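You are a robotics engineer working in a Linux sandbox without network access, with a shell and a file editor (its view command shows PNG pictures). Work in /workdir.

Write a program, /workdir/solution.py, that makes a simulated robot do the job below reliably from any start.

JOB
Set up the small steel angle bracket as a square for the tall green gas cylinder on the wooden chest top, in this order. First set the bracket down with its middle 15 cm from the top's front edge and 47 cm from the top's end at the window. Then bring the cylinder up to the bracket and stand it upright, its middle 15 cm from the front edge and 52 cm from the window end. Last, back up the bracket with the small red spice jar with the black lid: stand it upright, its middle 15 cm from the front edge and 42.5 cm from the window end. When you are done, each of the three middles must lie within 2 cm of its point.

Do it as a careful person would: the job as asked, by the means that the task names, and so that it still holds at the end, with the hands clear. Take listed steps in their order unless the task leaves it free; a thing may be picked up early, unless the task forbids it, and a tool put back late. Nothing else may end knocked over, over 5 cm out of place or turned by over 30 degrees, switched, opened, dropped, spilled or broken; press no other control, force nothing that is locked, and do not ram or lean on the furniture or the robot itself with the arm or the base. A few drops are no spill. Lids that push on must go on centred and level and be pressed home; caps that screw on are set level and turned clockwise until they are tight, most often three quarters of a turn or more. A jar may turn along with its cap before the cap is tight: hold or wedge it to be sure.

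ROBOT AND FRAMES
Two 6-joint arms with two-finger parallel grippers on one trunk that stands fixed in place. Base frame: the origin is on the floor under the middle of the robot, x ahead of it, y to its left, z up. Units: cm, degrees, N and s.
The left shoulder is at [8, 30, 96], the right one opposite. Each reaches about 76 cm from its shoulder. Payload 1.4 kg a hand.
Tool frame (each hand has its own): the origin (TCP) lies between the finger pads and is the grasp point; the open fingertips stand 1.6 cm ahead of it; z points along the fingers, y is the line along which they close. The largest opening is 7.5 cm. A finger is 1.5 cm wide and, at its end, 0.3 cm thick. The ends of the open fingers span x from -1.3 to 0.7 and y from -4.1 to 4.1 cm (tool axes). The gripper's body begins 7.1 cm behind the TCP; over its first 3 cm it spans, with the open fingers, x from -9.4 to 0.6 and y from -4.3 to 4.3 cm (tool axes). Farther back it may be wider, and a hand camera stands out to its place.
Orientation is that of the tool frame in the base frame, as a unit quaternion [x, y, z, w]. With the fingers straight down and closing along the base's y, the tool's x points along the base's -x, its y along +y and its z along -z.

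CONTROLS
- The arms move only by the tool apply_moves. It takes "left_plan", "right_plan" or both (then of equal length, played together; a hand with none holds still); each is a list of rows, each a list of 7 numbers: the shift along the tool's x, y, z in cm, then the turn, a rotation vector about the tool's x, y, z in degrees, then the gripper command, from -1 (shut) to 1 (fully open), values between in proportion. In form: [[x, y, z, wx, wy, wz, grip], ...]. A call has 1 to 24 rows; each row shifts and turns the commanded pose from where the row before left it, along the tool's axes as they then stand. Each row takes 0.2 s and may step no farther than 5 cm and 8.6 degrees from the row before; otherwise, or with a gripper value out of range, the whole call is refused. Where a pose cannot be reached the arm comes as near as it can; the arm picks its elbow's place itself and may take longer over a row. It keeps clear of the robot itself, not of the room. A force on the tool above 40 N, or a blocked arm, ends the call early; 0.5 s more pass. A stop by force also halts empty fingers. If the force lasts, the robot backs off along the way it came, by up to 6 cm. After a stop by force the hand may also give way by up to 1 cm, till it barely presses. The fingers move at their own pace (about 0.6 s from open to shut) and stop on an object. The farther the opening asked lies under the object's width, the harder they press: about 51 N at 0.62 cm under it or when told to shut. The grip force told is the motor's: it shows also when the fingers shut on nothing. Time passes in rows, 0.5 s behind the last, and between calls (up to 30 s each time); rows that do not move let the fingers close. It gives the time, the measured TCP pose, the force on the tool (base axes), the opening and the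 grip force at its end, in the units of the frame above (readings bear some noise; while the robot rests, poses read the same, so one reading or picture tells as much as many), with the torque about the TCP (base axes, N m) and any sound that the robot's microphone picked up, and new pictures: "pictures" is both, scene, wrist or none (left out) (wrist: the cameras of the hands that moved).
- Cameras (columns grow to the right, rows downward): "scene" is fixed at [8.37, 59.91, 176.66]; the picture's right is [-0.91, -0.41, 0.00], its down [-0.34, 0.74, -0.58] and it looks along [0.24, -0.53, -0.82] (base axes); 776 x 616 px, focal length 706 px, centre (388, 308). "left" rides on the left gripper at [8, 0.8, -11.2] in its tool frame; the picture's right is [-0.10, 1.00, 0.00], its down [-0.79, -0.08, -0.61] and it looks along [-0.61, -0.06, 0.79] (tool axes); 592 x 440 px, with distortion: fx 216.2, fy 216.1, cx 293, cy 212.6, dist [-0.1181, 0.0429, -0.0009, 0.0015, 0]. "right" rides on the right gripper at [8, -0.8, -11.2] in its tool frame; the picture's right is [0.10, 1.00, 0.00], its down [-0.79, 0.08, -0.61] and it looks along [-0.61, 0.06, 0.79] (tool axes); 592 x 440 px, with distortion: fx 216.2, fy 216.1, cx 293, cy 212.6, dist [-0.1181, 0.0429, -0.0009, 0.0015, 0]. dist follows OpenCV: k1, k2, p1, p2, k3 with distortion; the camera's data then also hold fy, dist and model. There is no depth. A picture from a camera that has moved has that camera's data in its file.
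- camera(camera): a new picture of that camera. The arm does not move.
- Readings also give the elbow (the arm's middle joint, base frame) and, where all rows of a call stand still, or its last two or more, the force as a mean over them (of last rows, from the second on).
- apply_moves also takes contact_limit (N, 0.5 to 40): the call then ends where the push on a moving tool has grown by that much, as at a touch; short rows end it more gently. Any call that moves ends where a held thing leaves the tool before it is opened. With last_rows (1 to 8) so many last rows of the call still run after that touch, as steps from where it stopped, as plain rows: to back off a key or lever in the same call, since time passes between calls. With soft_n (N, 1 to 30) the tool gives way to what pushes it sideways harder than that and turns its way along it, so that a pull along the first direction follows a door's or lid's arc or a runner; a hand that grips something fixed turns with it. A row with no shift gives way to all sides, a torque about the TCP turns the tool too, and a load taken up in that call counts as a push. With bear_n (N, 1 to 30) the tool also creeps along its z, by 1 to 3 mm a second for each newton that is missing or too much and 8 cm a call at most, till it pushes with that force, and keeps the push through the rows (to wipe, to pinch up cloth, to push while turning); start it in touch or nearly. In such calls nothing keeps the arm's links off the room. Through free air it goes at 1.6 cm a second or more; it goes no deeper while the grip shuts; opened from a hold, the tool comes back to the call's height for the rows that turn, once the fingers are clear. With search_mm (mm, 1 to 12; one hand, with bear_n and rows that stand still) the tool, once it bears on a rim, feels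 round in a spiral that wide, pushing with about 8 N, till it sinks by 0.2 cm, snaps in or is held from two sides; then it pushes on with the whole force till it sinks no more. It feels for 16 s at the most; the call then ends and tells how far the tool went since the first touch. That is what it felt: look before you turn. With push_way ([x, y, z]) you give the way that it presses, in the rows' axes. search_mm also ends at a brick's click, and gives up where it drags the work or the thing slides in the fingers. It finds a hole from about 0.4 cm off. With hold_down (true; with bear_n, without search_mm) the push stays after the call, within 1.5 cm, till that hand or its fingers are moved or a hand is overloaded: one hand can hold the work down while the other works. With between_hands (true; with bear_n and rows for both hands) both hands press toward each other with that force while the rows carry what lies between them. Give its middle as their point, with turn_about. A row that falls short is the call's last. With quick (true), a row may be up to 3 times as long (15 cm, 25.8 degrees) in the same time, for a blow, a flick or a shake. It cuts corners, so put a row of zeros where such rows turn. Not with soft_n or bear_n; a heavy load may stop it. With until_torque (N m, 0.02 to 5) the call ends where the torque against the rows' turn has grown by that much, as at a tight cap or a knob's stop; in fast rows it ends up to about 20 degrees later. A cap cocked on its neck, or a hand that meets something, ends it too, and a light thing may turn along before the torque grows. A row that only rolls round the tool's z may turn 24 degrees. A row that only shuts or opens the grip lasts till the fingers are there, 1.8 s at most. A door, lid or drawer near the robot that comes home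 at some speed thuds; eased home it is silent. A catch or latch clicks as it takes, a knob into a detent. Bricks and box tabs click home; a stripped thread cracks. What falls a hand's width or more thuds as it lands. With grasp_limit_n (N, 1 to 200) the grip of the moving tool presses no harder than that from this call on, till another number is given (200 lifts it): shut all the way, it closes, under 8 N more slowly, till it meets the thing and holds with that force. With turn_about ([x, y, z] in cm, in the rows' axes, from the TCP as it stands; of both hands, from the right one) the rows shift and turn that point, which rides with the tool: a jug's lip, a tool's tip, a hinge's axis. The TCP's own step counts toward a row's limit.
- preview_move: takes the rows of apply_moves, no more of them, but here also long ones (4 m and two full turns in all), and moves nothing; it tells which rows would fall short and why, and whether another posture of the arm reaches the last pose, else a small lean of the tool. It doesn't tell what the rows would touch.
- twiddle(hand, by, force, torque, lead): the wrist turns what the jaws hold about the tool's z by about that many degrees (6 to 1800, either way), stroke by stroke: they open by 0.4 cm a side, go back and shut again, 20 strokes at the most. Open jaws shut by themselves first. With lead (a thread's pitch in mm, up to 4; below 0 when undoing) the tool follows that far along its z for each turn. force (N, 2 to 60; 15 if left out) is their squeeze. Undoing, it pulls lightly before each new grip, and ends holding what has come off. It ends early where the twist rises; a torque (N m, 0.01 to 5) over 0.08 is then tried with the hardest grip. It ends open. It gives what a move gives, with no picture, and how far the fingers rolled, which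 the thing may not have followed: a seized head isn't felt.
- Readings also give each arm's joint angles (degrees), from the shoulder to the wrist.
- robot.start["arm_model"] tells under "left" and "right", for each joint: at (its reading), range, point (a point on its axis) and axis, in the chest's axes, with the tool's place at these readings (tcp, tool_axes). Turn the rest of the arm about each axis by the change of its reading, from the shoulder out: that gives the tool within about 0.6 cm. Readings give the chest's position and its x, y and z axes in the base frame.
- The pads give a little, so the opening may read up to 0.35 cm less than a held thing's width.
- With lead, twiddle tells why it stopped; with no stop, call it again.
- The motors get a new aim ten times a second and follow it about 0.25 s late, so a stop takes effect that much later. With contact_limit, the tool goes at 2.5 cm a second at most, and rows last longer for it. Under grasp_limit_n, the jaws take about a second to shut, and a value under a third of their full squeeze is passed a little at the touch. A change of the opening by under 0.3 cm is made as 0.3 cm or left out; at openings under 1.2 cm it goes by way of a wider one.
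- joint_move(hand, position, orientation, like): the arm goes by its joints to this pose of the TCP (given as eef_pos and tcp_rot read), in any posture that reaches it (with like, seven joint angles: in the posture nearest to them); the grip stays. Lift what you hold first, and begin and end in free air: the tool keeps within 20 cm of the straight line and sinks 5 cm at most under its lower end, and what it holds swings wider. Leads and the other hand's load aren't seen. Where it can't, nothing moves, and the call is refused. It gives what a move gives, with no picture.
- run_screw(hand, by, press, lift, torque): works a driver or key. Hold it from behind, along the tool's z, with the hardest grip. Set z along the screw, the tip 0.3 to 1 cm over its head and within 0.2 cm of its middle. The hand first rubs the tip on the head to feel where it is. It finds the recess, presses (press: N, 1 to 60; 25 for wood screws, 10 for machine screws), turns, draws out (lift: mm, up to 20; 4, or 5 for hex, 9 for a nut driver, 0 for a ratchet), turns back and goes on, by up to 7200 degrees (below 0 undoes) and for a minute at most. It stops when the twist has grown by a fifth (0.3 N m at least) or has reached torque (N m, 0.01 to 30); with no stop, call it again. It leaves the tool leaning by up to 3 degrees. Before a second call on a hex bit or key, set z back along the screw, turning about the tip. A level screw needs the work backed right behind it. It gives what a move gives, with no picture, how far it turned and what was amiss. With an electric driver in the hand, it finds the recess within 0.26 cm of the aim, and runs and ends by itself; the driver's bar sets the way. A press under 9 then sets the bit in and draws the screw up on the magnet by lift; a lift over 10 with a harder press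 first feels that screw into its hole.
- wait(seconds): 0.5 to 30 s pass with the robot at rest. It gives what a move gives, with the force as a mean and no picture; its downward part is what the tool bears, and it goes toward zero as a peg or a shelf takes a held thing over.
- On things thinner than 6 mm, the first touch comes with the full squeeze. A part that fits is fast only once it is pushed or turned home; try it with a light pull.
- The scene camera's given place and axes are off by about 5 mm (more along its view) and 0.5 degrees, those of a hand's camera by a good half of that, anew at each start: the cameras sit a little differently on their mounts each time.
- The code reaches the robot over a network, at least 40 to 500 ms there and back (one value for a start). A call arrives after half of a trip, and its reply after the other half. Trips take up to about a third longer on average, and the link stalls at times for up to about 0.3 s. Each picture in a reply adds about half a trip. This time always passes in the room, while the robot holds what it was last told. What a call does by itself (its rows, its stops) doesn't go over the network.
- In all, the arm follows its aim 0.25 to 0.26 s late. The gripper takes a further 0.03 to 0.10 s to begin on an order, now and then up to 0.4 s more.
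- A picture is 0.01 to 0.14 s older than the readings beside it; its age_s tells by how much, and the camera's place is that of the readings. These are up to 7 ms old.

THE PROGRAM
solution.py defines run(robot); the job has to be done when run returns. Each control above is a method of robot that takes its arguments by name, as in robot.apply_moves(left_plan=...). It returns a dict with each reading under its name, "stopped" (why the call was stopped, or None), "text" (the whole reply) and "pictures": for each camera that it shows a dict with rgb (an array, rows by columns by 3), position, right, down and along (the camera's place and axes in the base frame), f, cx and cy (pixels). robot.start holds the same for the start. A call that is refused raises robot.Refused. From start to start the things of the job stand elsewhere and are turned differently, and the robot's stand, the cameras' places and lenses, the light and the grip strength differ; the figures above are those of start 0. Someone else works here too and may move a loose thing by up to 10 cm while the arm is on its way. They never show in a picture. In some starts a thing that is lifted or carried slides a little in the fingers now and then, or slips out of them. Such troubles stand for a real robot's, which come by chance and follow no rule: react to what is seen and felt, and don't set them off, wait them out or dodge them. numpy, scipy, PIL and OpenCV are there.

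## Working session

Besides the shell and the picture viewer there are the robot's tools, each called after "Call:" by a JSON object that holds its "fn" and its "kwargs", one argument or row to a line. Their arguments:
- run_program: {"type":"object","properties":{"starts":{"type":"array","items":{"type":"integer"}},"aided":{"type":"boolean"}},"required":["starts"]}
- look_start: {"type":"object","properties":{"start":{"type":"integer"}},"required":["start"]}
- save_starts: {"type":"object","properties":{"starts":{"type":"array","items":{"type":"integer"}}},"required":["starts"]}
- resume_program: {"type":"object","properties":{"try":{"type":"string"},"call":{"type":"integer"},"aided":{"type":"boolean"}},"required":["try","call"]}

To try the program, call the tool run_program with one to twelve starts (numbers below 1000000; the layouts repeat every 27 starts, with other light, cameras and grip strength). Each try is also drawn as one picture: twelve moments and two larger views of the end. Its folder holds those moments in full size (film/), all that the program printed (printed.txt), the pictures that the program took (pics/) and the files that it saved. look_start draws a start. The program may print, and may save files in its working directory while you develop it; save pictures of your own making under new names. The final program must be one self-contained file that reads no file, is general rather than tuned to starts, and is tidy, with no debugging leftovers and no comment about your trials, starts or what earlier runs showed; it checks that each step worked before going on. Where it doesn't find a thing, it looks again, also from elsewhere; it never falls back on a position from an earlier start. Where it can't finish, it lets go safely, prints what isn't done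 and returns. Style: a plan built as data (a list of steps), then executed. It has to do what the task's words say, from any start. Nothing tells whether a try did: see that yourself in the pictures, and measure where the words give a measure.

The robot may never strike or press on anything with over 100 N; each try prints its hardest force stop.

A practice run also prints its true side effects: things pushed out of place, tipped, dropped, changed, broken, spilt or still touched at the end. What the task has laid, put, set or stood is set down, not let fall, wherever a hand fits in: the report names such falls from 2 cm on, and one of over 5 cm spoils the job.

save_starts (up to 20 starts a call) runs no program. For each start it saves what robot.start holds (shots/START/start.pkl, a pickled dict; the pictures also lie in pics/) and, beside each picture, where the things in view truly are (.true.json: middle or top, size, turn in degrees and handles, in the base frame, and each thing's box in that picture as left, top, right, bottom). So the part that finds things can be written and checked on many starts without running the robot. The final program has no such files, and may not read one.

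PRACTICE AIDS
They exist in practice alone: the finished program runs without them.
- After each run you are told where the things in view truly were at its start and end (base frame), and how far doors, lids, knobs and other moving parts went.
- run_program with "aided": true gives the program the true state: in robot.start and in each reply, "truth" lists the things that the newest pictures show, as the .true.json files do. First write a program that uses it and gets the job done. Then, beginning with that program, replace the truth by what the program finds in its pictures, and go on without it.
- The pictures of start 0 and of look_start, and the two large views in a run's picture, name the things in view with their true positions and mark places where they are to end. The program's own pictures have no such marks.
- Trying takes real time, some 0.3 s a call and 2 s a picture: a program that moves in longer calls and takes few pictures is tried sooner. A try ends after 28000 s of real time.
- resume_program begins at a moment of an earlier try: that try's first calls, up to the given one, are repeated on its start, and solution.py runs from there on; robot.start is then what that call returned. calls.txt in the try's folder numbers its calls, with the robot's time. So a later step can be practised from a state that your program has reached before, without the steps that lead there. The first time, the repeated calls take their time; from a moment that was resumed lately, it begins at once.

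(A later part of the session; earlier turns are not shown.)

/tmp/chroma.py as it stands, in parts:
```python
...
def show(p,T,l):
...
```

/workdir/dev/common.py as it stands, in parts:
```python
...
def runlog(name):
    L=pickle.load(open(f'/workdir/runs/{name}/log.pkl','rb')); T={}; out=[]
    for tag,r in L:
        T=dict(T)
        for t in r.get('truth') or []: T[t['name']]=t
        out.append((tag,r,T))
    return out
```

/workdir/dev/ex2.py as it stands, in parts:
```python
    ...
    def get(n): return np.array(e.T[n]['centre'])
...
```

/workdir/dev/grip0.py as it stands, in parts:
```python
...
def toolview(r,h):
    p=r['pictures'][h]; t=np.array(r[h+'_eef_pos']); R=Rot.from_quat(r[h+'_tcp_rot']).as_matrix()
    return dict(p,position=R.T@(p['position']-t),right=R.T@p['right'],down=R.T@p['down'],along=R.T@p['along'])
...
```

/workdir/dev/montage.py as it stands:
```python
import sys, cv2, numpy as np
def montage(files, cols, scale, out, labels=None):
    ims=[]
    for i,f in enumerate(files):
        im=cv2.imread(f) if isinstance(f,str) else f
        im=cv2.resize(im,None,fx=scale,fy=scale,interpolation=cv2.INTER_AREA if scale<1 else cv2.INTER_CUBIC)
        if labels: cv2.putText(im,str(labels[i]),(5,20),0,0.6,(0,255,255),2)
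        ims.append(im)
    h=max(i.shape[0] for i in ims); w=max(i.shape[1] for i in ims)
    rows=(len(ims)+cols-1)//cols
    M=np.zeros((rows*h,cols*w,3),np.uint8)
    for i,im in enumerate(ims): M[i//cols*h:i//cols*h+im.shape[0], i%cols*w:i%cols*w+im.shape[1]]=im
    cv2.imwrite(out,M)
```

View /tmp/m1.png

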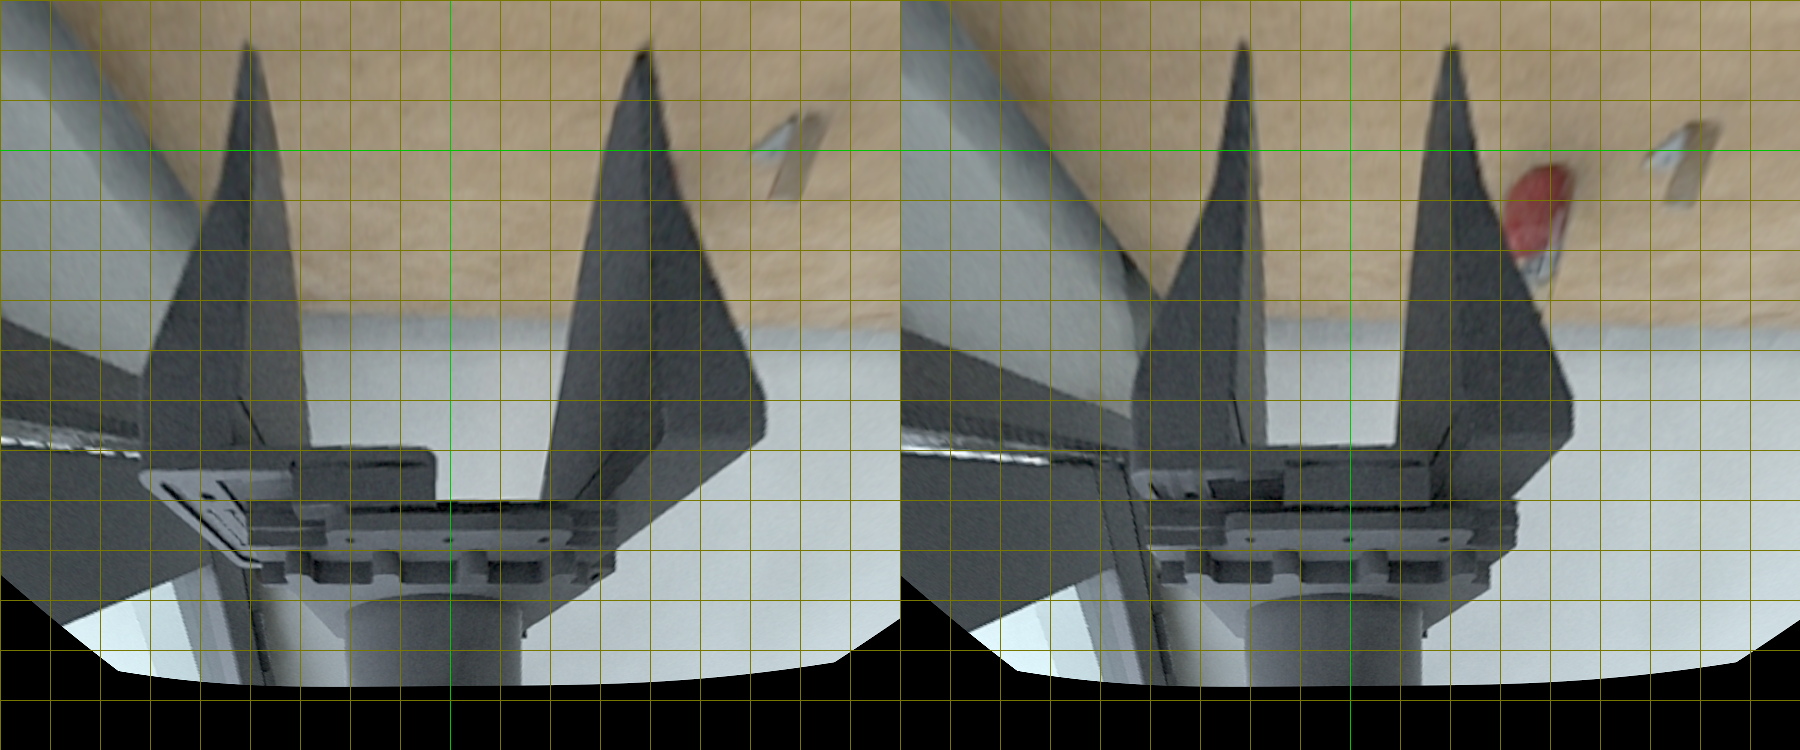

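View /tmp/m2.png

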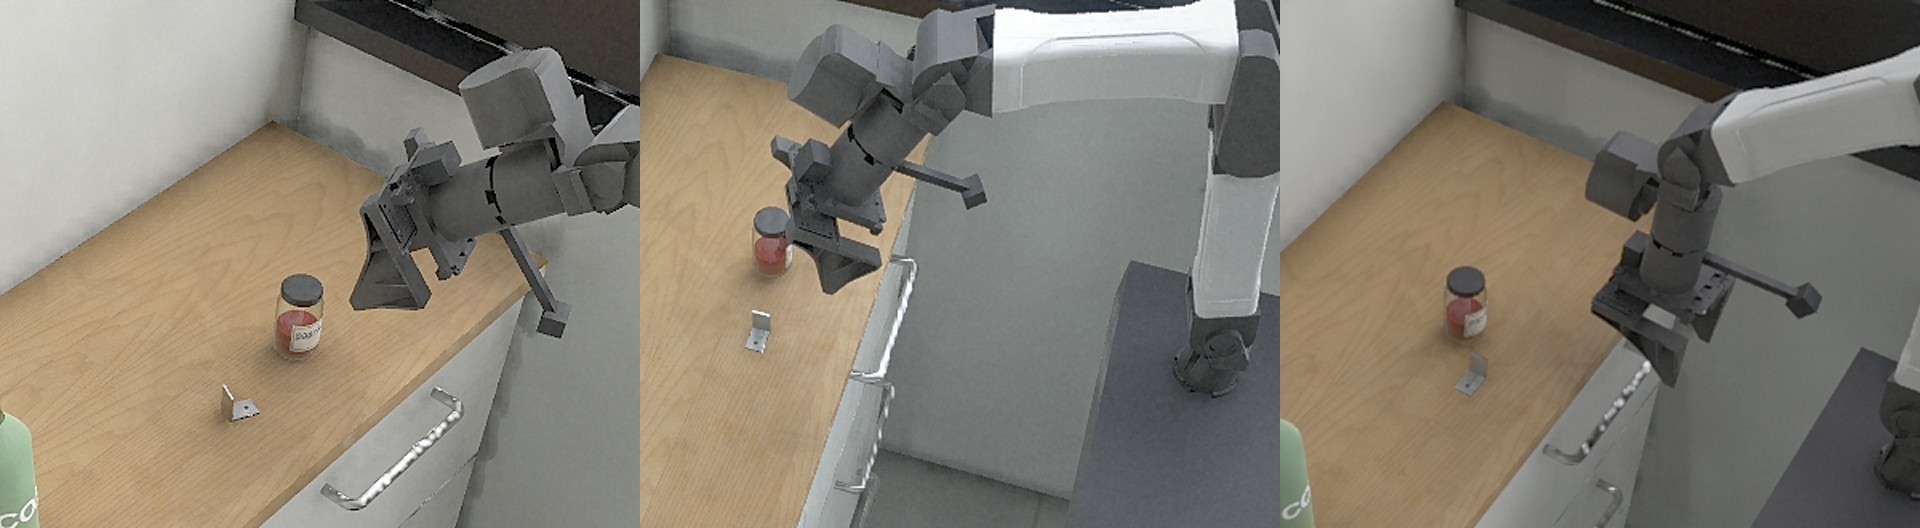

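```bash
mkdir -p /workdir/dev/src; cd /workdir/dev/src; cat > 1_shapes.py <<'E'
"""Set up the angle bracket, the gas cylinder and the spice jar in a row on the chest top.

The scene camera measures the top's edges and the things on it. The hand cameras measure
where the hands truly are. Each thing is carried low over the top, set down, and measured
again. Units are cm, degrees and N; poses are 4 x 4 matrices.
"""

import itertools
from dataclasses import dataclass

import cv2
import numpy as np
from scipy.optimize import least_squares, minimize
from scipy.spatial.transform import Rotation

TOP_Z, TOP_DEPTH, TOP_LENGTH, TOP_THICKNESS = 88.5, 37.0, 102.0, 2.4
UP = np.array([0.0, 0.0, 1.0])
FULL_OPENING = 7.5


class Trouble(Exception):
    """A step did not go as planned."""


# ---------------------------------------------------------------- geometry

def frame(place=(0, 0, 0), turn=(0, 0, 0)):
    """The pose at a place, turned by a rotation vector."""
    pose = np.eye(4)
    pose[:3, :3] = cv2.Rodrigues(np.radians(np.asarray(turn, float)))[0]
    pose[:3, 3] = place
    return pose


def inverse(pose):
    return np.linalg.inv(pose)


def placed(pose, points):
    return points @ pose[:3, :3].T + pose[:3, 3]


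def turn_of(pose):
    return Rotation.from_matrix(pose[:3, :3]).as_rotvec(degrees=True)


def nudged(pose, shift=(0, 0, 0), turn=(0, 0, 0)):
    """The pose shifted along the base's axes and turned about its own origin."""
    result = frame(turn=turn) @ pose
    result[:3, 3] = pose[:3, 3] + shift
    return result


def difference(start, end):
    """The shift and the turn with which nudged() takes start to end."""
    return end[:3, 3] - start[:3, 3], turn_of(end @ inverse(start))


def between(start, end, step, turn_step):
    """Poses on the straight way from start to end, without the start."""
    shift, turn = difference(start, end)
    count = int(max(np.linalg.norm(shift) / step, np.linalg.norm(turn) / turn_step)) + 1
    return [nudged(start, shift * k / count, turn * k / count) for k in range(1, count + 1)]


def bearing(vector):
    return np.degrees(np.arctan2(vector[1], vector[0]))


def wrapped(angle, period=360):
    return (angle + period / 2) % period - period / 2


def tool_pose(place, heading, tilt):
    """Fingers that close horizontally and lean by tilt from straight down toward heading."""
    return frame(place, (0, 0, heading)) @ frame(turn=(0, 180 - tilt, 0))


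def ramp(value, low, high):
    return np.clip((value - low) / (high - low), 0, 1).astype(np.float32)


def lathe(*profile):
    """Points of a round solid about z from its (height, radius) pairs."""
    angles = np.linspace(0, 2 * np.pi, 24, endpoint=False)
    return np.array([[r * np.cos(a), r * np.sin(a), z] for z, r in profile for a in angles])


def box(xs, ys, zs):
    return np.array(list(itertools.product(xs, ys, zs)), float)


def wedge(first, second, spacing=1.2):
    """Points that fill the solid between two rectangles, each given as (xs, ys, z)."""
    def cuts(ends):
        return np.linspace(0, 1, int(np.abs(np.diff(ends)).max() / spacing) + 2)

    xs, ys, zs = (np.array(pair, float) for pair in zip(first, second))
    u, v, w = (part.ravel() for part in np.meshgrid(cuts(xs), cuts(ys), cuts(zs)))
    x, y = (np.outer(1 - w, ends[0]) + np.outer(w, ends[1]) for ends in (xs, ys))
    return np.c_[x[:, 0] * (1 - u) + x[:, 1] * u, y[:, 0] * (1 - v) + y[:, 1] * v,
                 zs[0] * (1 - w) + zs[1] * w]


def block(xs, ys, zs, spacing=1.2):
    return wedge((xs, ys, zs[0]), (xs, ys, zs[1]), spacing)


# ---------------------------------------------------------------- shapes

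@dataclass(frozen=True, eq=False)
class Shape:
    """A thing about its middle, with z up when it stands."""
    name: str
    radius: float
    height: float
    parts: tuple    # (colour, corner points) of each convex part that shows in pictures
    solids: tuple   # corner points of the convex solids that it fills
    rests: tuple    # poses in which it can rest on the top, standing first
    round: bool = True


_CYLINDER_BODY = lathe((-9.7, 2.65), (-9.3, 2.85), (5.3, 2.85), (7.9, 1.05))
_CYLINDER_VALVE = lathe((7.9, 0.85), (9.7, 0.85))
_BRACKET_FOOT = box((-1.5, 1.5), (-1, 1), (-1.5, -1.3))
_BRACKET_LEG = box((-1.5, -1.3), (-1, 1), (-1.5, 1.5))
_KNOB_HEAD = lathe((-1.3, 1.0), (-0.7, 1.5), (-0.1, 1.0))
_KNOB_STEM = lathe((-0.1, 0.7), (1.3, 0.7))

CYLINDER = Shape("gas cylinder", 2.9, 19.4,
                 parts=(("green", _CYLINDER_BODY), ("brass", _CYLINDER_VALVE)),
                 solids=(_CYLINDER_BODY, _CYLINDER_VALVE),
                 rests=(frame((0, 0, 9.7)), frame((0, 0, 2.9), (0, 90, 0))))
JAR = Shape("spice jar", 2.2, 7.5,
            parts=(("black", lathe((2.95, 1.92), (3.7, 1.92))),
                   ("red", lathe((-3.15, 1.93), (-0.7, 1.93)))),
            solids=(lathe((-3.75, 2.2), (2.2, 2.2), (3.75, 1.95)),),
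            rests=(frame((0, 0, 3.75)), frame((0, 0, 2.2), (0, 90, 0))))
BRACKET = Shape("angle bracket", 1.8, 3.0,
                parts=(("steel", _BRACKET_FOOT), ("mirror", _BRACKET_LEG)),
                solids=(_BRACKET_FOOT, _BRACKET_LEG),
                rests=(frame((0, 0, 1.5)), frame((0, 0, 1.0), (90, 0, 0))),
                round=False)
KNOB = Shape("wooden knob", 1.5, 2.6,
             parts=(("pale", _KNOB_HEAD), ("pale", _KNOB_STEM)),
             solids=(_KNOB_HEAD, _KNOB_STEM),
             rests=(frame((0, 0, 1.3)),))

# A finger's sections from its tip backward: x range, thickness, z.
FINGER = (((-0.9, 0.6), 0.3, 1.6), ((-2.6, 0.6), 0.75, -0.8),
          ((-7.6, 0.6), 2.55, -4.8), ((-7.6, 0.6), 2.55, -6.5))
FINGER_PIECES = [wedge((xs, (0, t), z), (next_xs, (0, next_t), next_z))
                 for (xs, t, z), (next_xs, next_t, next_z) in zip(FINGER, FINGER[1:])]
HAND_BODY = [block((-9.4, 0.6), (-4.3, 4.3), (-6.0, -9.0), 2.0),
             block((-7.4, -1.4), (-3.0, 3.0), (-9.0, -25.0), 3.0),
             block((-13.5, -7.4), (-3.2, 3.2), (-17.0, -24.0), 3.0)]
HAND_CAMERA = [block((7.0, 10.6), (-2.2, 2.2), (-10.4, -14.0), 2.0),
               block((-1.4, 7.0), (-1.3, 1.3), (-12.0, -13.4), 2.0)]


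def hand_pieces(opening, camera=True):
    """The hand's convex pieces as points in the tool frame."""
    fingers = [(piece + (0, opening / 2, 0)) * (1, side, 1)
               for piece in FINGER_PIECES for side in (1, -1)]
    return fingers + HAND_BODY + (HAND_CAMERA if camera else [])


def resting(shape, rest, x, y, yaw=0.0):
    return frame((x, y, TOP_Z), (0, 0, yaw)) @ shape.rests[rest]


def lean(pose):
    """The angle by which a thing is off upright."""
    return np.degrees(np.arccos(np.clip(pose[2, 2], -1, 1)))


def underside(shape, pose):
    """How far the thing's lowest point is above the top."""
    return min(placed(pose, solid)[:, 2].min() for solid in shape.solids) - TOP_Z


def gap(points, shape, pose):
    """The least distance from the points to the round envelope of a thing."""
    local = (points - pose[:3, 3]) @ pose[:3, :3]
    across = np.hypot(local[:, 0], local[:, 1]) - shape.radius
    along = np.abs(local[:, 2]) - shape.height / 2
    outside = np.hypot(np.maximum(across, 0), np.maximum(along, 0))
    return (outside + np.minimum(np.maximum(across, along), 0)).min()


E
cat > 2_arm.py <<'E'
# ---------------------------------------------------------------- arm model

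class Arm:
    """One arm's kinematics, with what pictures have told about its reading errors.

    The error terms are six fixed joint offsets, a shift of the whole arm, and six terms
    of joint play that hold only from one look to the next.
    """

    JOINTS = [0, 1, 3, 4, 5, 6]
    ERROR_SPREAD = np.array([0.7, 0.7, 0.7, 3.0, 2.5, 2.5, 2.0, 2.0, 1.0])
    PLAY_SPREAD = np.array([0.15, 0.2, 0.2, 0.5, 0.4, 0.4])

    def __init__(self, side, start):
        model, chest = start["arm_model"][side], np.array(start["chest position"])
        self.side = side
        self.zero = np.array(model["at"])[self.JOINTS]
        self.limits = np.array(model["range"])[self.JOINTS]
        self.points = np.array(model["point"])[self.JOINTS] + chest
        self.axes = np.array(model["axis"])[self.JOINTS]
        self.tool = frame(model["tcp"] + chest)
        self.tool[:3, :3] = Rotation.from_matrix(np.transpose(model["tool_axes"])).as_matrix()
        self.errors = np.zeros(15)
        self.doubt = np.diag(np.r_[self.ERROR_SPREAD, self.PLAY_SPREAD] ** 2)
        self.read(start)
        self.mount = inverse(self.reading) @ camera_pose(start["pictures"][side])

    def read(self, reply):
        self.joints = np.array(reply[f"{self.side}_joint angles"])[self.JOINTS]
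        self.opening = reply[f"{self.side}_width"]
        self.reading = self.chain(self.joints)[0]

    def chain(self, joints):
        """The tool's pose and each joint's point and axis, free of errors."""
        motion, points, axes = np.eye(4), [], []
        for point, axis, angle in zip(self.points, self.axes, joints - self.zero):
            points.append(placed(motion, point))
            axes.append(motion[:3, :3] @ axis)
            swing = frame(turn=axis * angle)
            swing[:3, 3] = point - swing[:3, :3] @ point
            motion = motion @ swing
        return motion @ self.tool, np.array(points), np.array(axes)

    def true_chain(self, joints):
        tool, points, axes = self.chain(joints + self.errors[:6] + self.errors[9:])
        return nudged(tool, self.errors[6:9]), points + self.errors[6:9], axes

    @property
    def pose(self):
        """Where the tool truly is."""
        return self.true_chain(self.joints)[0]

    @staticmethod
    def jacobian(place, points, axes):
        return np.r_[np.radians(np.cross(axes, place - points)).T, axes.T]

    def solve(self, pose, seed=None):
        """The joint readings that truly put the tool at the pose, or None."""
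        joints = self.zero if seed is None else seed
        weights = np.repeat([1.0, 0.35], 3)
        for _ in range(30):
            tool, points, axes = self.true_chain(joints)
            miss = np.concatenate(difference(tool, pose)) * weights
            if np.linalg.norm(miss) < 0.02:
                return joints
            slopes = self.jacobian(tool[:3, 3], points, axes) * weights[:, None]
            step = np.linalg.solve(slopes.T @ slopes + 2e-4 * np.eye(6), slopes.T @ miss)
            joints = np.clip(joints + step * min(1, 25 / np.abs(step).max()), *self.limits.T)
        return None

    def slack(self, joints):
        """How many degrees the joints have to spare; negative where the camera meets the arm."""
        tool, points, _ = self.chain(joints)
        upper_arm = np.r_[np.linspace(points[0], points[1], 3), np.linspace(points[1], points[2], 9)]
        if np.linalg.norm(upper_arm - placed(tool, HAND_CAMERA[0].mean(0)), axis=1).min() < 7:
            return -1.0
        spare = np.minimum(joints - self.limits[:, 0], self.limits[:, 1] - joints)
        return min(spare.min(), joints[2] - 20)

    def links(self, joints):
        """The upper arm and the forearm as points."""
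        points = self.true_chain(joints)[1]
        cube = box(*[(-3.3, 3.3)] * 3)
        return [(np.linspace(a, b, 8)[:, None] + cube).reshape(-1, 3)
                for a, b in (points[1:3], points[2:4])]

    def pieces(self, camera=True):
        """The hand and the arm where they truly are, as convex pieces."""
        pose = self.pose
        hand = [placed(pose, piece) for piece in hand_pieces(self.opening, camera)]
        return hand + (self.links(self.joints) if camera else [])

    def expect(self, loaded):
        """The hand camera's likely pose, its doubt, and how the error terms move it."""
        self.errors[9:] = self.doubt[9:] = self.doubt[:, 9:] = 0
        self.doubt[9:, 9:] = np.diag((self.PLAY_SPREAD * (3 if loaded else 1)) ** 2)
        tool, points, axes = self.true_chain(self.joints)
        camera = tool @ self.mount
        by_joints = self.jacobian(camera[:3, 3], points, axes)
        slopes = np.c_[by_joints, np.eye(6)[:, :3], by_joints]
        return camera, slopes @ self.doubt @ slopes.T, slopes

    def learn(self, slopes, correction, doubt_left):
        """Takes a measured correction of the camera's pose into the error terms."""
        doubt = slopes @ self.doubt @ slopes.T
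        gain = self.doubt @ slopes.T @ np.linalg.inv(doubt)
        self.errors += gain @ correction
        self.doubt -= gain @ (doubt - doubt_left) @ gain.T


E
cat > 3_view.py <<'E'
# ---------------------------------------------------------------- pictures

def camera_pose(picture):
    pose = frame(picture["position"])
    axes = np.c_[picture["right"], picture["down"], picture["along"]]
    pose[:3, :3] = Rotation.from_matrix(axes).as_matrix()
    return pose


def sample(image, pixels):
    """The image's values at a two-dimensional array of pixels; zero beyond its border."""
    return cv2.remap(image, pixels.astype(np.float32), None, cv2.INTER_LINEAR)


class View:
    """A picture free of distortion, with its camera's pose and its colours sorted out."""

    def __init__(self, picture):
        self.pose = camera_pose(picture)
        self.focus = np.array([picture["f"], picture.get("fy", picture["f"])])
        self.centre = np.array([picture["cx"], picture["cy"]])
        rgb = np.asarray(picture["rgb"], np.float32)
        if picture.get("dist") is not None:
            lens = np.r_[np.c_[np.diag(self.focus), self.centre], [[0, 0, 1]]]
            rgb = cv2.undistort(rgb, lens, np.asarray(picture["dist"], float))
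        self.rgb = cv2.GaussianBlur(rgb, (0, 0), 0.6)
        self.free = np.ones(rgb.shape[:2], np.float32)

        # Hues count from the wood's own hue, which cancels the camera's colour cast.
        red, light, blue = np.moveaxis(np.log(self.rgb + 6), 2, 0)
        red, blue = red - light, blue - light
        wooden = (red - blue > 0.3) & (red > 0.05) & (blue < -0.15)
        if wooden.any():
            red, blue, light = (part - np.median(part[wooden]) for part in (red, blue, light))
        green = -red - 0.62 * blue
        self.light, self.grey = light, blue - red
        self.plain = ramp(np.abs(green), 0.24, 0.14)
        self.colours = {
            "wood": ramp(self.grey, 0.48, 0.2) * self.plain,
            "green": ramp(green, 0.1, 0.22) * ramp(red, -0.1, -0.18),
            "brass": ramp(blue, -0.06, -0.18) * ramp(green, 0.06, 0.13),
            "red": ramp(green, -0.12, -0.3),
            "dark": ramp(light, -0.15, -0.5) * ramp(self.grey, 0.15, 0.35) * self.plain,
        }

    def project(self, points, pose=None):
        """The pixels and the depths of points."""
        pose = self.pose if pose is None else pose
        local = (points - pose[:3, 3]) @ pose[:3, :3]
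        depth = local[..., 2]
        return local[..., :2] / np.maximum(depth, 0.5)[..., None] * self.focus + self.centre, depth

    def onto_top(self, pixels):
        """The points in the top's plane that these pixels show."""
        rays = np.c_[(pixels - self.centre) / self.focus, np.ones(len(pixels))] @ self.pose[:3, :3].T
        return self.pose[:3, 3] + rays * ((TOP_Z - self.pose[2, 3]) / rays[:, 2:])

    def cover(self, pieces, margin=0):
        """The mask of the pixels that convex pieces cover, grown by margin pixels."""
        mask = np.zeros(self.free.shape, np.uint8)
        for points in pieces:
            pixels, depth = self.project(points)
            if np.count_nonzero(depth > 1) > 2:
                cv2.fillConvexPoly(mask, cv2.convexHull(np.rint(pixels[depth > 1]).astype(np.int32)), 1)
        grow = cv2.dilate if margin > 0 else cv2.erode
        disc = cv2.getStructuringElement(cv2.MORPH_ELLIPSE, (2 * abs(margin) + 1,) * 2)
        return grow(mask, disc).astype(np.float32)

    def weigh(self, top):
        """For each part's colour, how each pixel speaks for it (up to 1) or against it (-1)."""
        on_top = self.cover([top.surface], -1)
        wood = self.colours["wood"] * on_top * self.free + 1e-4
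        share = cv2.blur(wood, (35, 35))
        grey, light = (part - cv2.blur(part * wood, (35, 35)) / share for part in (self.grey, self.light))
        steel = ramp(grey, 0.12, 0.42) * self.plain
        mirror = np.maximum(ramp(grey, 0.06, 0.24), ramp(np.abs(light), 0.1, 0.34)) * self.plain
        black = np.where(on_top, ramp(grey, 0.2, 0.5) * ramp(light, 0.35, 0.1), ramp(self.light, -0.4, -0.8))
        self.evidence = {
            "green": 2 * self.colours["green"] - 1,
            "brass": 2 * self.colours["brass"] - 1,
            "red": self.colours["red"] - self.colours["wood"],
            "black": 2 * black * self.plain - 1,
            "steel": (2 * steel - 1) * on_top,
            "mirror": (2 * mirror - 1) * on_top,
            "pale": (2 * ramp(light, 0.03, 0.17) * self.colours["wood"] - 1) * on_top,
        }

    def match(self, shape, pose, free):
        """How the picture bears out a thing: its evidence, and its area in sight and in all."""
        parts = [(colour, *self.project(placed(pose, points))) for colour, points in shape.parts]
        corners = np.concatenate([pixels for _, pixels, _ in parts])
        low = np.maximum(corners.min(0).astype(int) - 1, 0)
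        high = np.minimum(corners.max(0).astype(int) + 3, free.shape[::-1])
        if min(depth.min() for _, _, depth in parts) < 2 or (high <= low).any():
            return np.zeros(3)
        stride = int(np.sqrt(np.prod(high - low)) / 70) + 1
        window = np.s_[low[1]:high[1]:stride, low[0]:high[0]:stride]
        rows, columns = (np.arange(s.start, s.stop, stride, dtype=np.float32) for s in window)
        left, totals = 1.0, np.zeros(3)
        for colour, pixels, _ in sorted(parts, key=lambda part: part[2].mean()):
            hull = cv2.convexHull(pixels.astype(np.float32))[:, 0]
            sides = np.roll(hull, -1, 0) - hull
            sides /= np.hypot(*sides.T)[:, None] + 1e-9
            inside = ((sides[:, :1] * (rows - hull[:, 1:]))[:, :, None]
                      - (sides[:, 1:] * (columns - hull[:, :1]))[:, None, :]).min(0)
            mask = np.clip(0.5 + inside / stride, 0, 1) * left
            seen = mask * free[window]
            totals += (seen * self.evidence[colour][window]).sum(), seen.sum(), mask.sum()
            left = left - mask
        return totals * stride ** 2

    def outline(self, points, pose):
        """A convex solid's outline: points on it, and for each a point a little farther inside."""
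        pixels, depth = self.project(points, pose)
        if depth.min() < 2:
            return points[:0], points[:0], points[:0]
        order = cv2.convexHull(pixels.astype(np.float32), returnPoints=False)[:, 0]
        order = np.r_[order, order[0]]
        way = np.r_[0, np.cumsum(np.linalg.norm(np.diff(pixels[order], axis=0), axis=1))]
        stops = np.linspace(0, way[-1], int(np.clip(way[-1] / 5, 12, 60)), endpoint=False)
        here, onward = (np.stack([np.interp(s, way, column) for column in points[order].T], 1)
                        for s in (stops, stops + 0.5))
        return here, onward, np.broadcast_to(points.mean(0), here.shape)

    def find_edges(self, colour, outline, pose, reach):
        """Looks across an outline for the colour's border; gives points, pixels and normals."""
        (here, depth), (onward, _), (inner, _) = (self.project(points, pose) for points in outline)
        normals = (onward - here)[:, ::-1] * (1, -1)
        normals *= np.sign(np.sum(normals * (here - inner), 1))[:, None]
        normals /= np.hypot(*normals.T)[:, None] + 1e-9

        def across(offsets):
            return here[:, None] + offsets[..., None] * normals[:, None]

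        line = across(np.arange(-reach - 3, reach + 4))
        windows, free = (np.lib.stride_tricks.sliding_window_view(sample(image, line), 7, axis=1)
                         for image in (self.colours[colour], self.free))
        drop = windows @ np.array([1, 1, 1, 0, -1, -1, -1]) / 3 * free.min(2)
        best = np.argmax(drop - 0.1 * np.abs(np.linspace(-1, 1, 2 * reach + 1)), 1)
        fine = (best - reach)[:, None] + np.arange(-2.5, 2.6, 0.5)
        shades = sample(self.rgb, across(fine))
        steepness = np.sum((shades[:, 2:] - shades[:, :-2]) ** 2, 2)
        steepness = np.maximum(steepness - 0.4 * steepness.max(1, keepdims=True), 1e-6)
        offsets = np.sum(steepness * fine[:, 1:-1], 1) / steepness.sum(1)
        found = (depth > 2) & (drop[np.arange(len(best)), best] > 0.4)
        return outline[0][found], (here + offsets[:, None] * normals)[found], normals[found]

    def align(self, outlines, doubt, reaches):
        """Corrects the camera's pose until known outlines lie on the picture's edges.

        outlines(pose) gives (colour, outline) pairs. Returns the correction, the doubt
        that is left of it, and the number of edge points that fit.
        """
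        start, correction = self.pose, np.zeros(6)
        prior = np.linalg.cholesky(np.linalg.inv(doubt)).T
        for reach in reaches:
            edges = [self.find_edges(colour, outline, self.pose, reach)
                     for colour, outline in outlines(self.pose) if len(outline[0])]
            points, pixels, normals = (np.concatenate(part) for part in zip(*edges))

            def misses(trial):
                moved = self.project(points, nudged(start, trial[:3], trial[3:]))[0]
                return np.sum((moved - pixels) * normals, 1)

            def costs(trial):
                miss = misses(trial) / max(0.7, reach / 6)
                return np.r_[0.5 * np.sign(miss) * np.sqrt(np.log1p(miss ** 2)), prior @ trial]

            fit = least_squares(costs, correction, max_nfev=15)
            correction = fit.x
            self.pose = nudged(start, correction[:3], correction[3:])
        fitting = np.count_nonzero(np.abs(misses(correction)) < 1.2)
        return correction, np.linalg.inv(fit.jac.T @ fit.jac), fitting


class Top:
    """The chest top, by the corner where its front edge meets its end at the window."""

    def __init__(self, corner):
        self.corner = np.array([corner[0], corner[1], TOP_Z])
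        self.surface = self.corner + block((0, TOP_DEPTH), (0, TOP_LENGTH), (0, 0), 3.0)

    def point(self, from_front, from_window):
        return self.corner[:2] + (from_front, from_window)

    def outline(self, pose):
        """The wood's border as seen from the pose, in the form of View.outline."""
        corners = self.corner + np.array([(0, 0, 0), (TOP_DEPTH, 0, 0),
                                          (TOP_DEPTH, TOP_LENGTH, 0), (0, TOP_LENGTH, 0)])
        sides = []
        for start, end in zip(corners, np.roll(corners, -1, 0)):
            length = np.linalg.norm(end - start)
            along = (end - start) / length
            inward = np.cross(UP, along)
            edge = start + np.arange(1.5, length - 1, 1.25)[:, None] * along
            side_shows = (pose[:3, 3] - start) @ inward < 0
            border = edge - UP * TOP_THICKNESS * side_shows
            sides.append((border, border + 0.1 * along, edge + 0.5 * inward))
        return tuple(np.concatenate(part) for part in zip(*sides))


E
cd ..; python3 - <<'E'
from grip0 import *
L=runlog('004_start2')
for i,(tag,r,T) in enumerate(L):
    if 'right' in r.get('pictures',{}): p=toolview(r,'right'); print(tag,p['position'],np.round(p['along'],4))
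E
```

```text
start [  8.    -0.89 -11.17] [-0.61  0.06  0.79]
park [  7.96  -0.89 -11.16] [-0.61  0.06  0.79]
half [  7.99  -0.89 -11.15] [-0.61  0.06  0.79]
shut [  7.98  -0.87 -11.15] [-0.61  0.06  0.79]
br25_35_12 [  8.04  -0.9  -11.17] [-0.61  0.06  0.79]
br-10_35_9 [  7.96  -0.9  -11.13] [-0.61  0.06  0.79]
br50_30_9 [  8.07  -0.88 -11.19] [-0.61  0.06  0.79]
goal [  8.02  -0.89 -11.19] [-0.61  0.06  0.79]
jar [  7.99  -0.87 -11.16] [-0.61  0.06  0.79]
park2 [  7.96  -0.89 -11.17] [-0.61  0.06  0.79]
```

```bash
cd /workdir; ls -la . dev dev/src runs; cat dev/src/1_shapes.py
```

```text
.:
total 32
drwxr-xr-x  7 agent agent 4096 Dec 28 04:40 .
drwxr-xr-x 22 root  root  4096 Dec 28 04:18 ..
drwxr-xr-x  3 agent agent 4096 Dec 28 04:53 dev
drwxr-xr-x  2 agent agent 4096 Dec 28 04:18 pics
drwxr-xr-x 11 agent agent 4096 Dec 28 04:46 runs
drwxr-xr-x 42 agent agent 4096 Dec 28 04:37 shots
-rw-r--r--  1 agent agent 3907 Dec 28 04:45 solution.py
drwxr-xr-x  3 agent agent 4096 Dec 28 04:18 start0

dev:
total 416
drwxr-xr-x 3 agent agent   4096 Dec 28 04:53 .
drwxr-xr-x 7 agent agent   4096 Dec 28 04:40 ..
-rw-r--r-- 1 agent agent   2667 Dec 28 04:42 common.py
-rw-r--r-- 1 agent agent   1396 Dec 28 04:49 errmodel.py
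-rw-r--r-- 1 agent agent   1230 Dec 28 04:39 ex1.py
-rw-r--r-- 1 agent agent   1570 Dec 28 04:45 ex2.py
-rw-r--r-- 1 agent agent   2337 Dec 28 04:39 exlib.py
-rw-r--r-- 1 agent agent   6713 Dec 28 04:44 fit0.py
-rw-r--r-- 1 agent agent 365213 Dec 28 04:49 fitdims.pkl
-rw-r--r-- 1 agent agent   1537 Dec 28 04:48 fitdims.py
-rw-r--r-- 1 agent agent   1794 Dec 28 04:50 grip0.py
-rw-r--r-- 1 agent agent   1569 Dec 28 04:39 kin.py
-rw-r--r-- 1 agent agent    654 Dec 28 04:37 montage.py
drwxr-xr-x 2 agent agent   4096 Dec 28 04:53 src

dev/src:
total 36
drwxr-xr-x 2 agent agent  4096 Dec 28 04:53 .
drwxr-xr-x 3 agent agent  4096 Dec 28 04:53 ..
-rw-r--r-- 1 agent agent  7180 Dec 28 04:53 1_shapes.py
-rw-r--r-- 1 agent agent  5183 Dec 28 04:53 2_arm.py
-rw-r--r-- 1 agent agent 10673 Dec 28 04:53 3_view.py

runs:
total 44
drwxr-xr-x 11 agent agent 4096 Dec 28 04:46 .
drwxr-xr-x  7 agent agent 4096 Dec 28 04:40 ..
drwxr-xr-x  4 agent agent 4096 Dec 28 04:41 003_start3
drwxr-xr-x  4 agent agent 4096 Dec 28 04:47 004_start0
drwxr-xr-x  4 agent agent 4096 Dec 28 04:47 004_start14
drwxr-xr-x  4 agent agent 4096 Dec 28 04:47 004_start17
drwxr-xr-x  4 agent agent 4096 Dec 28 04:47 004_start2
drwxr-xr-x  4 agent agent 4096 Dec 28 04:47 004_start24
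drwxr-xr-x  4 agent agent 4096 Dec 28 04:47 004_start34
drwxr-xr-x  4 agent agent 4096 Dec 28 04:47 004_start38
drwxr-xr-x  4 agent agent 4096 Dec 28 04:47 004_start9
"""Set up the angle bracket, the gas cylinder and the spice jar in a row on the chest top.

The scene camera measures the top's edges and the things on it. The hand cameras measure
where the hands truly are. Each thing is carried low over the top, set down, and measured
again. Units are cm, degrees and N; poses are 4 x 4 matrices.
"""

import itertools
from dataclasses import dataclass

import cv2
import numpy as np
from scipy.optimize import least_squares, minimize
from scipy.spatial.transform import Rotation

TOP_Z, TOP_DEPTH, TOP_LENGTH, TOP_THICKNESS = 88.5, 37.0, 102.0, 2.4
UP = np.array([0.0, 0.0, 1.0])
FULL_OPENING = 7.5


class Trouble(Exception):
    """A step did not go as planned."""


# ---------------------------------------------------------------- geometry

def frame(place=(0, 0, 0), turn=(0, 0, 0)):
    """The pose at a place, turned by a rotation vector."""
    pose = np.eye(4)
    pose[:3, :3] = cv2.Rodrigues(np.radians(np.asarray(turn, float)))[0]
    pose[:3, 3] = place
    return pose


def inverse(pose):
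    return np.linalg.inv(pose)


def placed(pose, points):
    return points @ pose[:3, :3].T + pose[:3, 3]


def turn_of(pose):
    return Rotation.from_matrix(pose[:3, :3]).as_rotvec(degrees=True)


def nudged(pose, shift=(0, 0, 0), turn=(0, 0, 0)):
    """The pose shifted along the base's axes and turned about its own origin."""
    result = frame(turn=turn) @ pose
    result[:3, 3] = pose[:3, 3] + shift
    return result


def difference(start, end):
    """The shift and the turn with which nudged() takes start to end."""
    return end[:3, 3] - start[:3, 3], turn_of(end @ inverse(start))


def between(start, end, step, turn_step):
    """Poses on the straight way from start to end, without the start."""
    shift, turn = difference(start, end)
    count = int(max(np.linalg.norm(shift) / step, np.linalg.norm(turn) / turn_step)) + 1
    return [nudged(start, shift * k / count, turn * k / count) for k in range(1, count + 1)]


def bearing(vector):
    return np.degrees(np.arctan2(vector[1], vector[0]))


def wrapped(angle, period=360):
    return (angle + period / 2) % period - period / 2


def tool_pose(place, heading, tilt):
    """Fingers that close horizontally and lean by tilt from straight down toward heading."""
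    return frame(place, (0, 0, heading)) @ frame(turn=(0, 180 - tilt, 0))


def ramp(value, low, high):
    return np.clip((value - low) / (high - low), 0, 1).astype(np.float32)


def lathe(*profile):
    """Points of a round solid about z from its (height, radius) pairs."""
    angles = np.linspace(0, 2 * np.pi, 24, endpoint=False)
    return np.array([[r * np.cos(a), r * np.sin(a), z] for z, r in profile for a in angles])


def box(xs, ys, zs):
    return np.array(list(itertools.product(xs, ys, zs)), float)


def wedge(first, second, spacing=1.2):
    """Points that fill the solid between two rectangles, each given as (xs, ys, z)."""
    def cuts(ends):
        return np.linspace(0, 1, int(np.abs(np.diff(ends)).max() / spacing) + 2)

    xs, ys, zs = (np.array(pair, float) for pair in zip(first, second))
    u, v, w = (part.ravel() for part in np.meshgrid(cuts(xs), cuts(ys), cuts(zs)))
    x, y = (np.outer(1 - w, ends[0]) + np.outer(w, ends[1]) for ends in (xs, ys))
    return np.c_[x[:, 0] * (1 - u) + x[:, 1] * u, y[:, 0] * (1 - v) + y[:, 1] * v,
                 zs[0] * (1 - w) + zs[1] * w]


def block(xs, ys, zs, spacing=1.2):
    return wedge((xs, ys, zs[0]), (xs, ys, zs[1]), spacing)


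# ---------------------------------------------------------------- shapes

@dataclass(frozen=True, eq=False)
class Shape:
    """A thing about its middle, with z up when it stands."""
    name: str
    radius: float
    height: float
    parts: tuple    # (colour, corner points) of each convex part that shows in pictures
    solids: tuple   # corner points of the convex solids that it fills
    rests: tuple    # poses in which it can rest on the top, standing first
    round: bool = True


_CYLINDER_BODY = lathe((-9.7, 2.65), (-9.3, 2.85), (5.3, 2.85), (7.9, 1.05))
_CYLINDER_VALVE = lathe((7.9, 0.85), (9.7, 0.85))
_BRACKET_FOOT = box((-1.5, 1.5), (-1, 1), (-1.5, -1.3))
_BRACKET_LEG = box((-1.5, -1.3), (-1, 1), (-1.5, 1.5))
_KNOB_HEAD = lathe((-1.3, 1.0), (-0.7, 1.5), (-0.1, 1.0))
_KNOB_STEM = lathe((-0.1, 0.7), (1.3, 0.7))

CYLINDER = Shape("gas cylinder", 2.9, 19.4,
                 parts=(("green", _CYLINDER_BODY), ("brass", _CYLINDER_VALVE)),
                 solids=(_CYLINDER_BODY, _CYLINDER_VALVE),
                 rests=(frame((0, 0, 9.7)), frame((0, 0, 2.9), (0, 90, 0))))
JAR = Shape("spice jar", 2.2, 7.5,
            parts=(("black", lathe((2.95, 1.92), (3.7, 1.92))),
                   ("red", lathe((-3.15, 1.93), (-0.7, 1.93)))),
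            solids=(lathe((-3.75, 2.2), (2.2, 2.2), (3.75, 1.95)),),
            rests=(frame((0, 0, 3.75)), frame((0, 0, 2.2), (0, 90, 0))))
BRACKET = Shape("angle bracket", 1.8, 3.0,
                parts=(("steel", _BRACKET_FOOT), ("mirror", _BRACKET_LEG)),
                solids=(_BRACKET_FOOT, _BRACKET_LEG),
                rests=(frame((0, 0, 1.5)), frame((0, 0, 1.0), (90, 0, 0))),
                round=False)
KNOB = Shape("wooden knob", 1.5, 2.6,
             parts=(("pale", _KNOB_HEAD), ("pale", _KNOB_STEM)),
             solids=(_KNOB_HEAD, _KNOB_STEM),
             rests=(frame((0, 0, 1.3)),))

# A finger's sections from its tip backward: x range, thickness, z.
FINGER = (((-0.9, 0.6), 0.3, 1.6), ((-2.6, 0.6), 0.75, -0.8),
          ((-7.6, 0.6), 2.55, -4.8), ((-7.6, 0.6), 2.55, -6.5))
FINGER_PIECES = [wedge((xs, (0, t), z), (next_xs, (0, next_t), next_z))
                 for (xs, t, z), (next_xs, next_t, next_z) in zip(FINGER, FINGER[1:])]
HAND_BODY = [block((-9.4, 0.6), (-4.3, 4.3), (-6.0, -9.0), 2.0),
             block((-7.4, -1.4), (-3.0, 3.0), (-9.0, -25.0), 3.0),
             block((-13.5, -7.4), (-3.2, 3.2), (-17.0, -24.0), 3.0)]
HAND_CAMERA = [block((7.0, 10.6), (-2.2, 2.2), (-10.4, -14.0), 2.0),
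               block((-1.4, 7.0), (-1.3, 1.3), (-12.0, -13.4), 2.0)]


def hand_pieces(opening, camera=True):
    """The hand's convex pieces as points in the tool frame."""
    fingers = [(piece + (0, opening / 2, 0)) * (1, side, 1)
               for piece in FINGER_PIECES for side in (1, -1)]
    return fingers + HAND_BODY + (HAND_CAMERA if camera else [])


def resting(shape, rest, x, y, yaw=0.0):
    return frame((x, y, TOP_Z), (0, 0, yaw)) @ shape.rests[rest]


def lean(pose):
    """The angle by which a thing is off upright."""
    return np.degrees(np.arccos(np.clip(pose[2, 2], -1, 1)))


def underside(shape, pose):
    """How far the thing's lowest point is above the top."""
    return min(placed(pose, solid)[:, 2].min() for solid in shape.solids) - TOP_Z


def gap(points, shape, pose):
    """The least distance from the points to the round envelope of a thing."""
    local = (points - pose[:3, 3]) @ pose[:3, :3]
    across = np.hypot(local[:, 0], local[:, 1]) - shape.radius
    along = np.abs(local[:, 2]) - shape.height / 2
    outside = np.hypot(np.maximum(across, 0), np.maximum(along, 0))
    return (outside + np.minimum(np.maximum(across, along), 0)).min()
```

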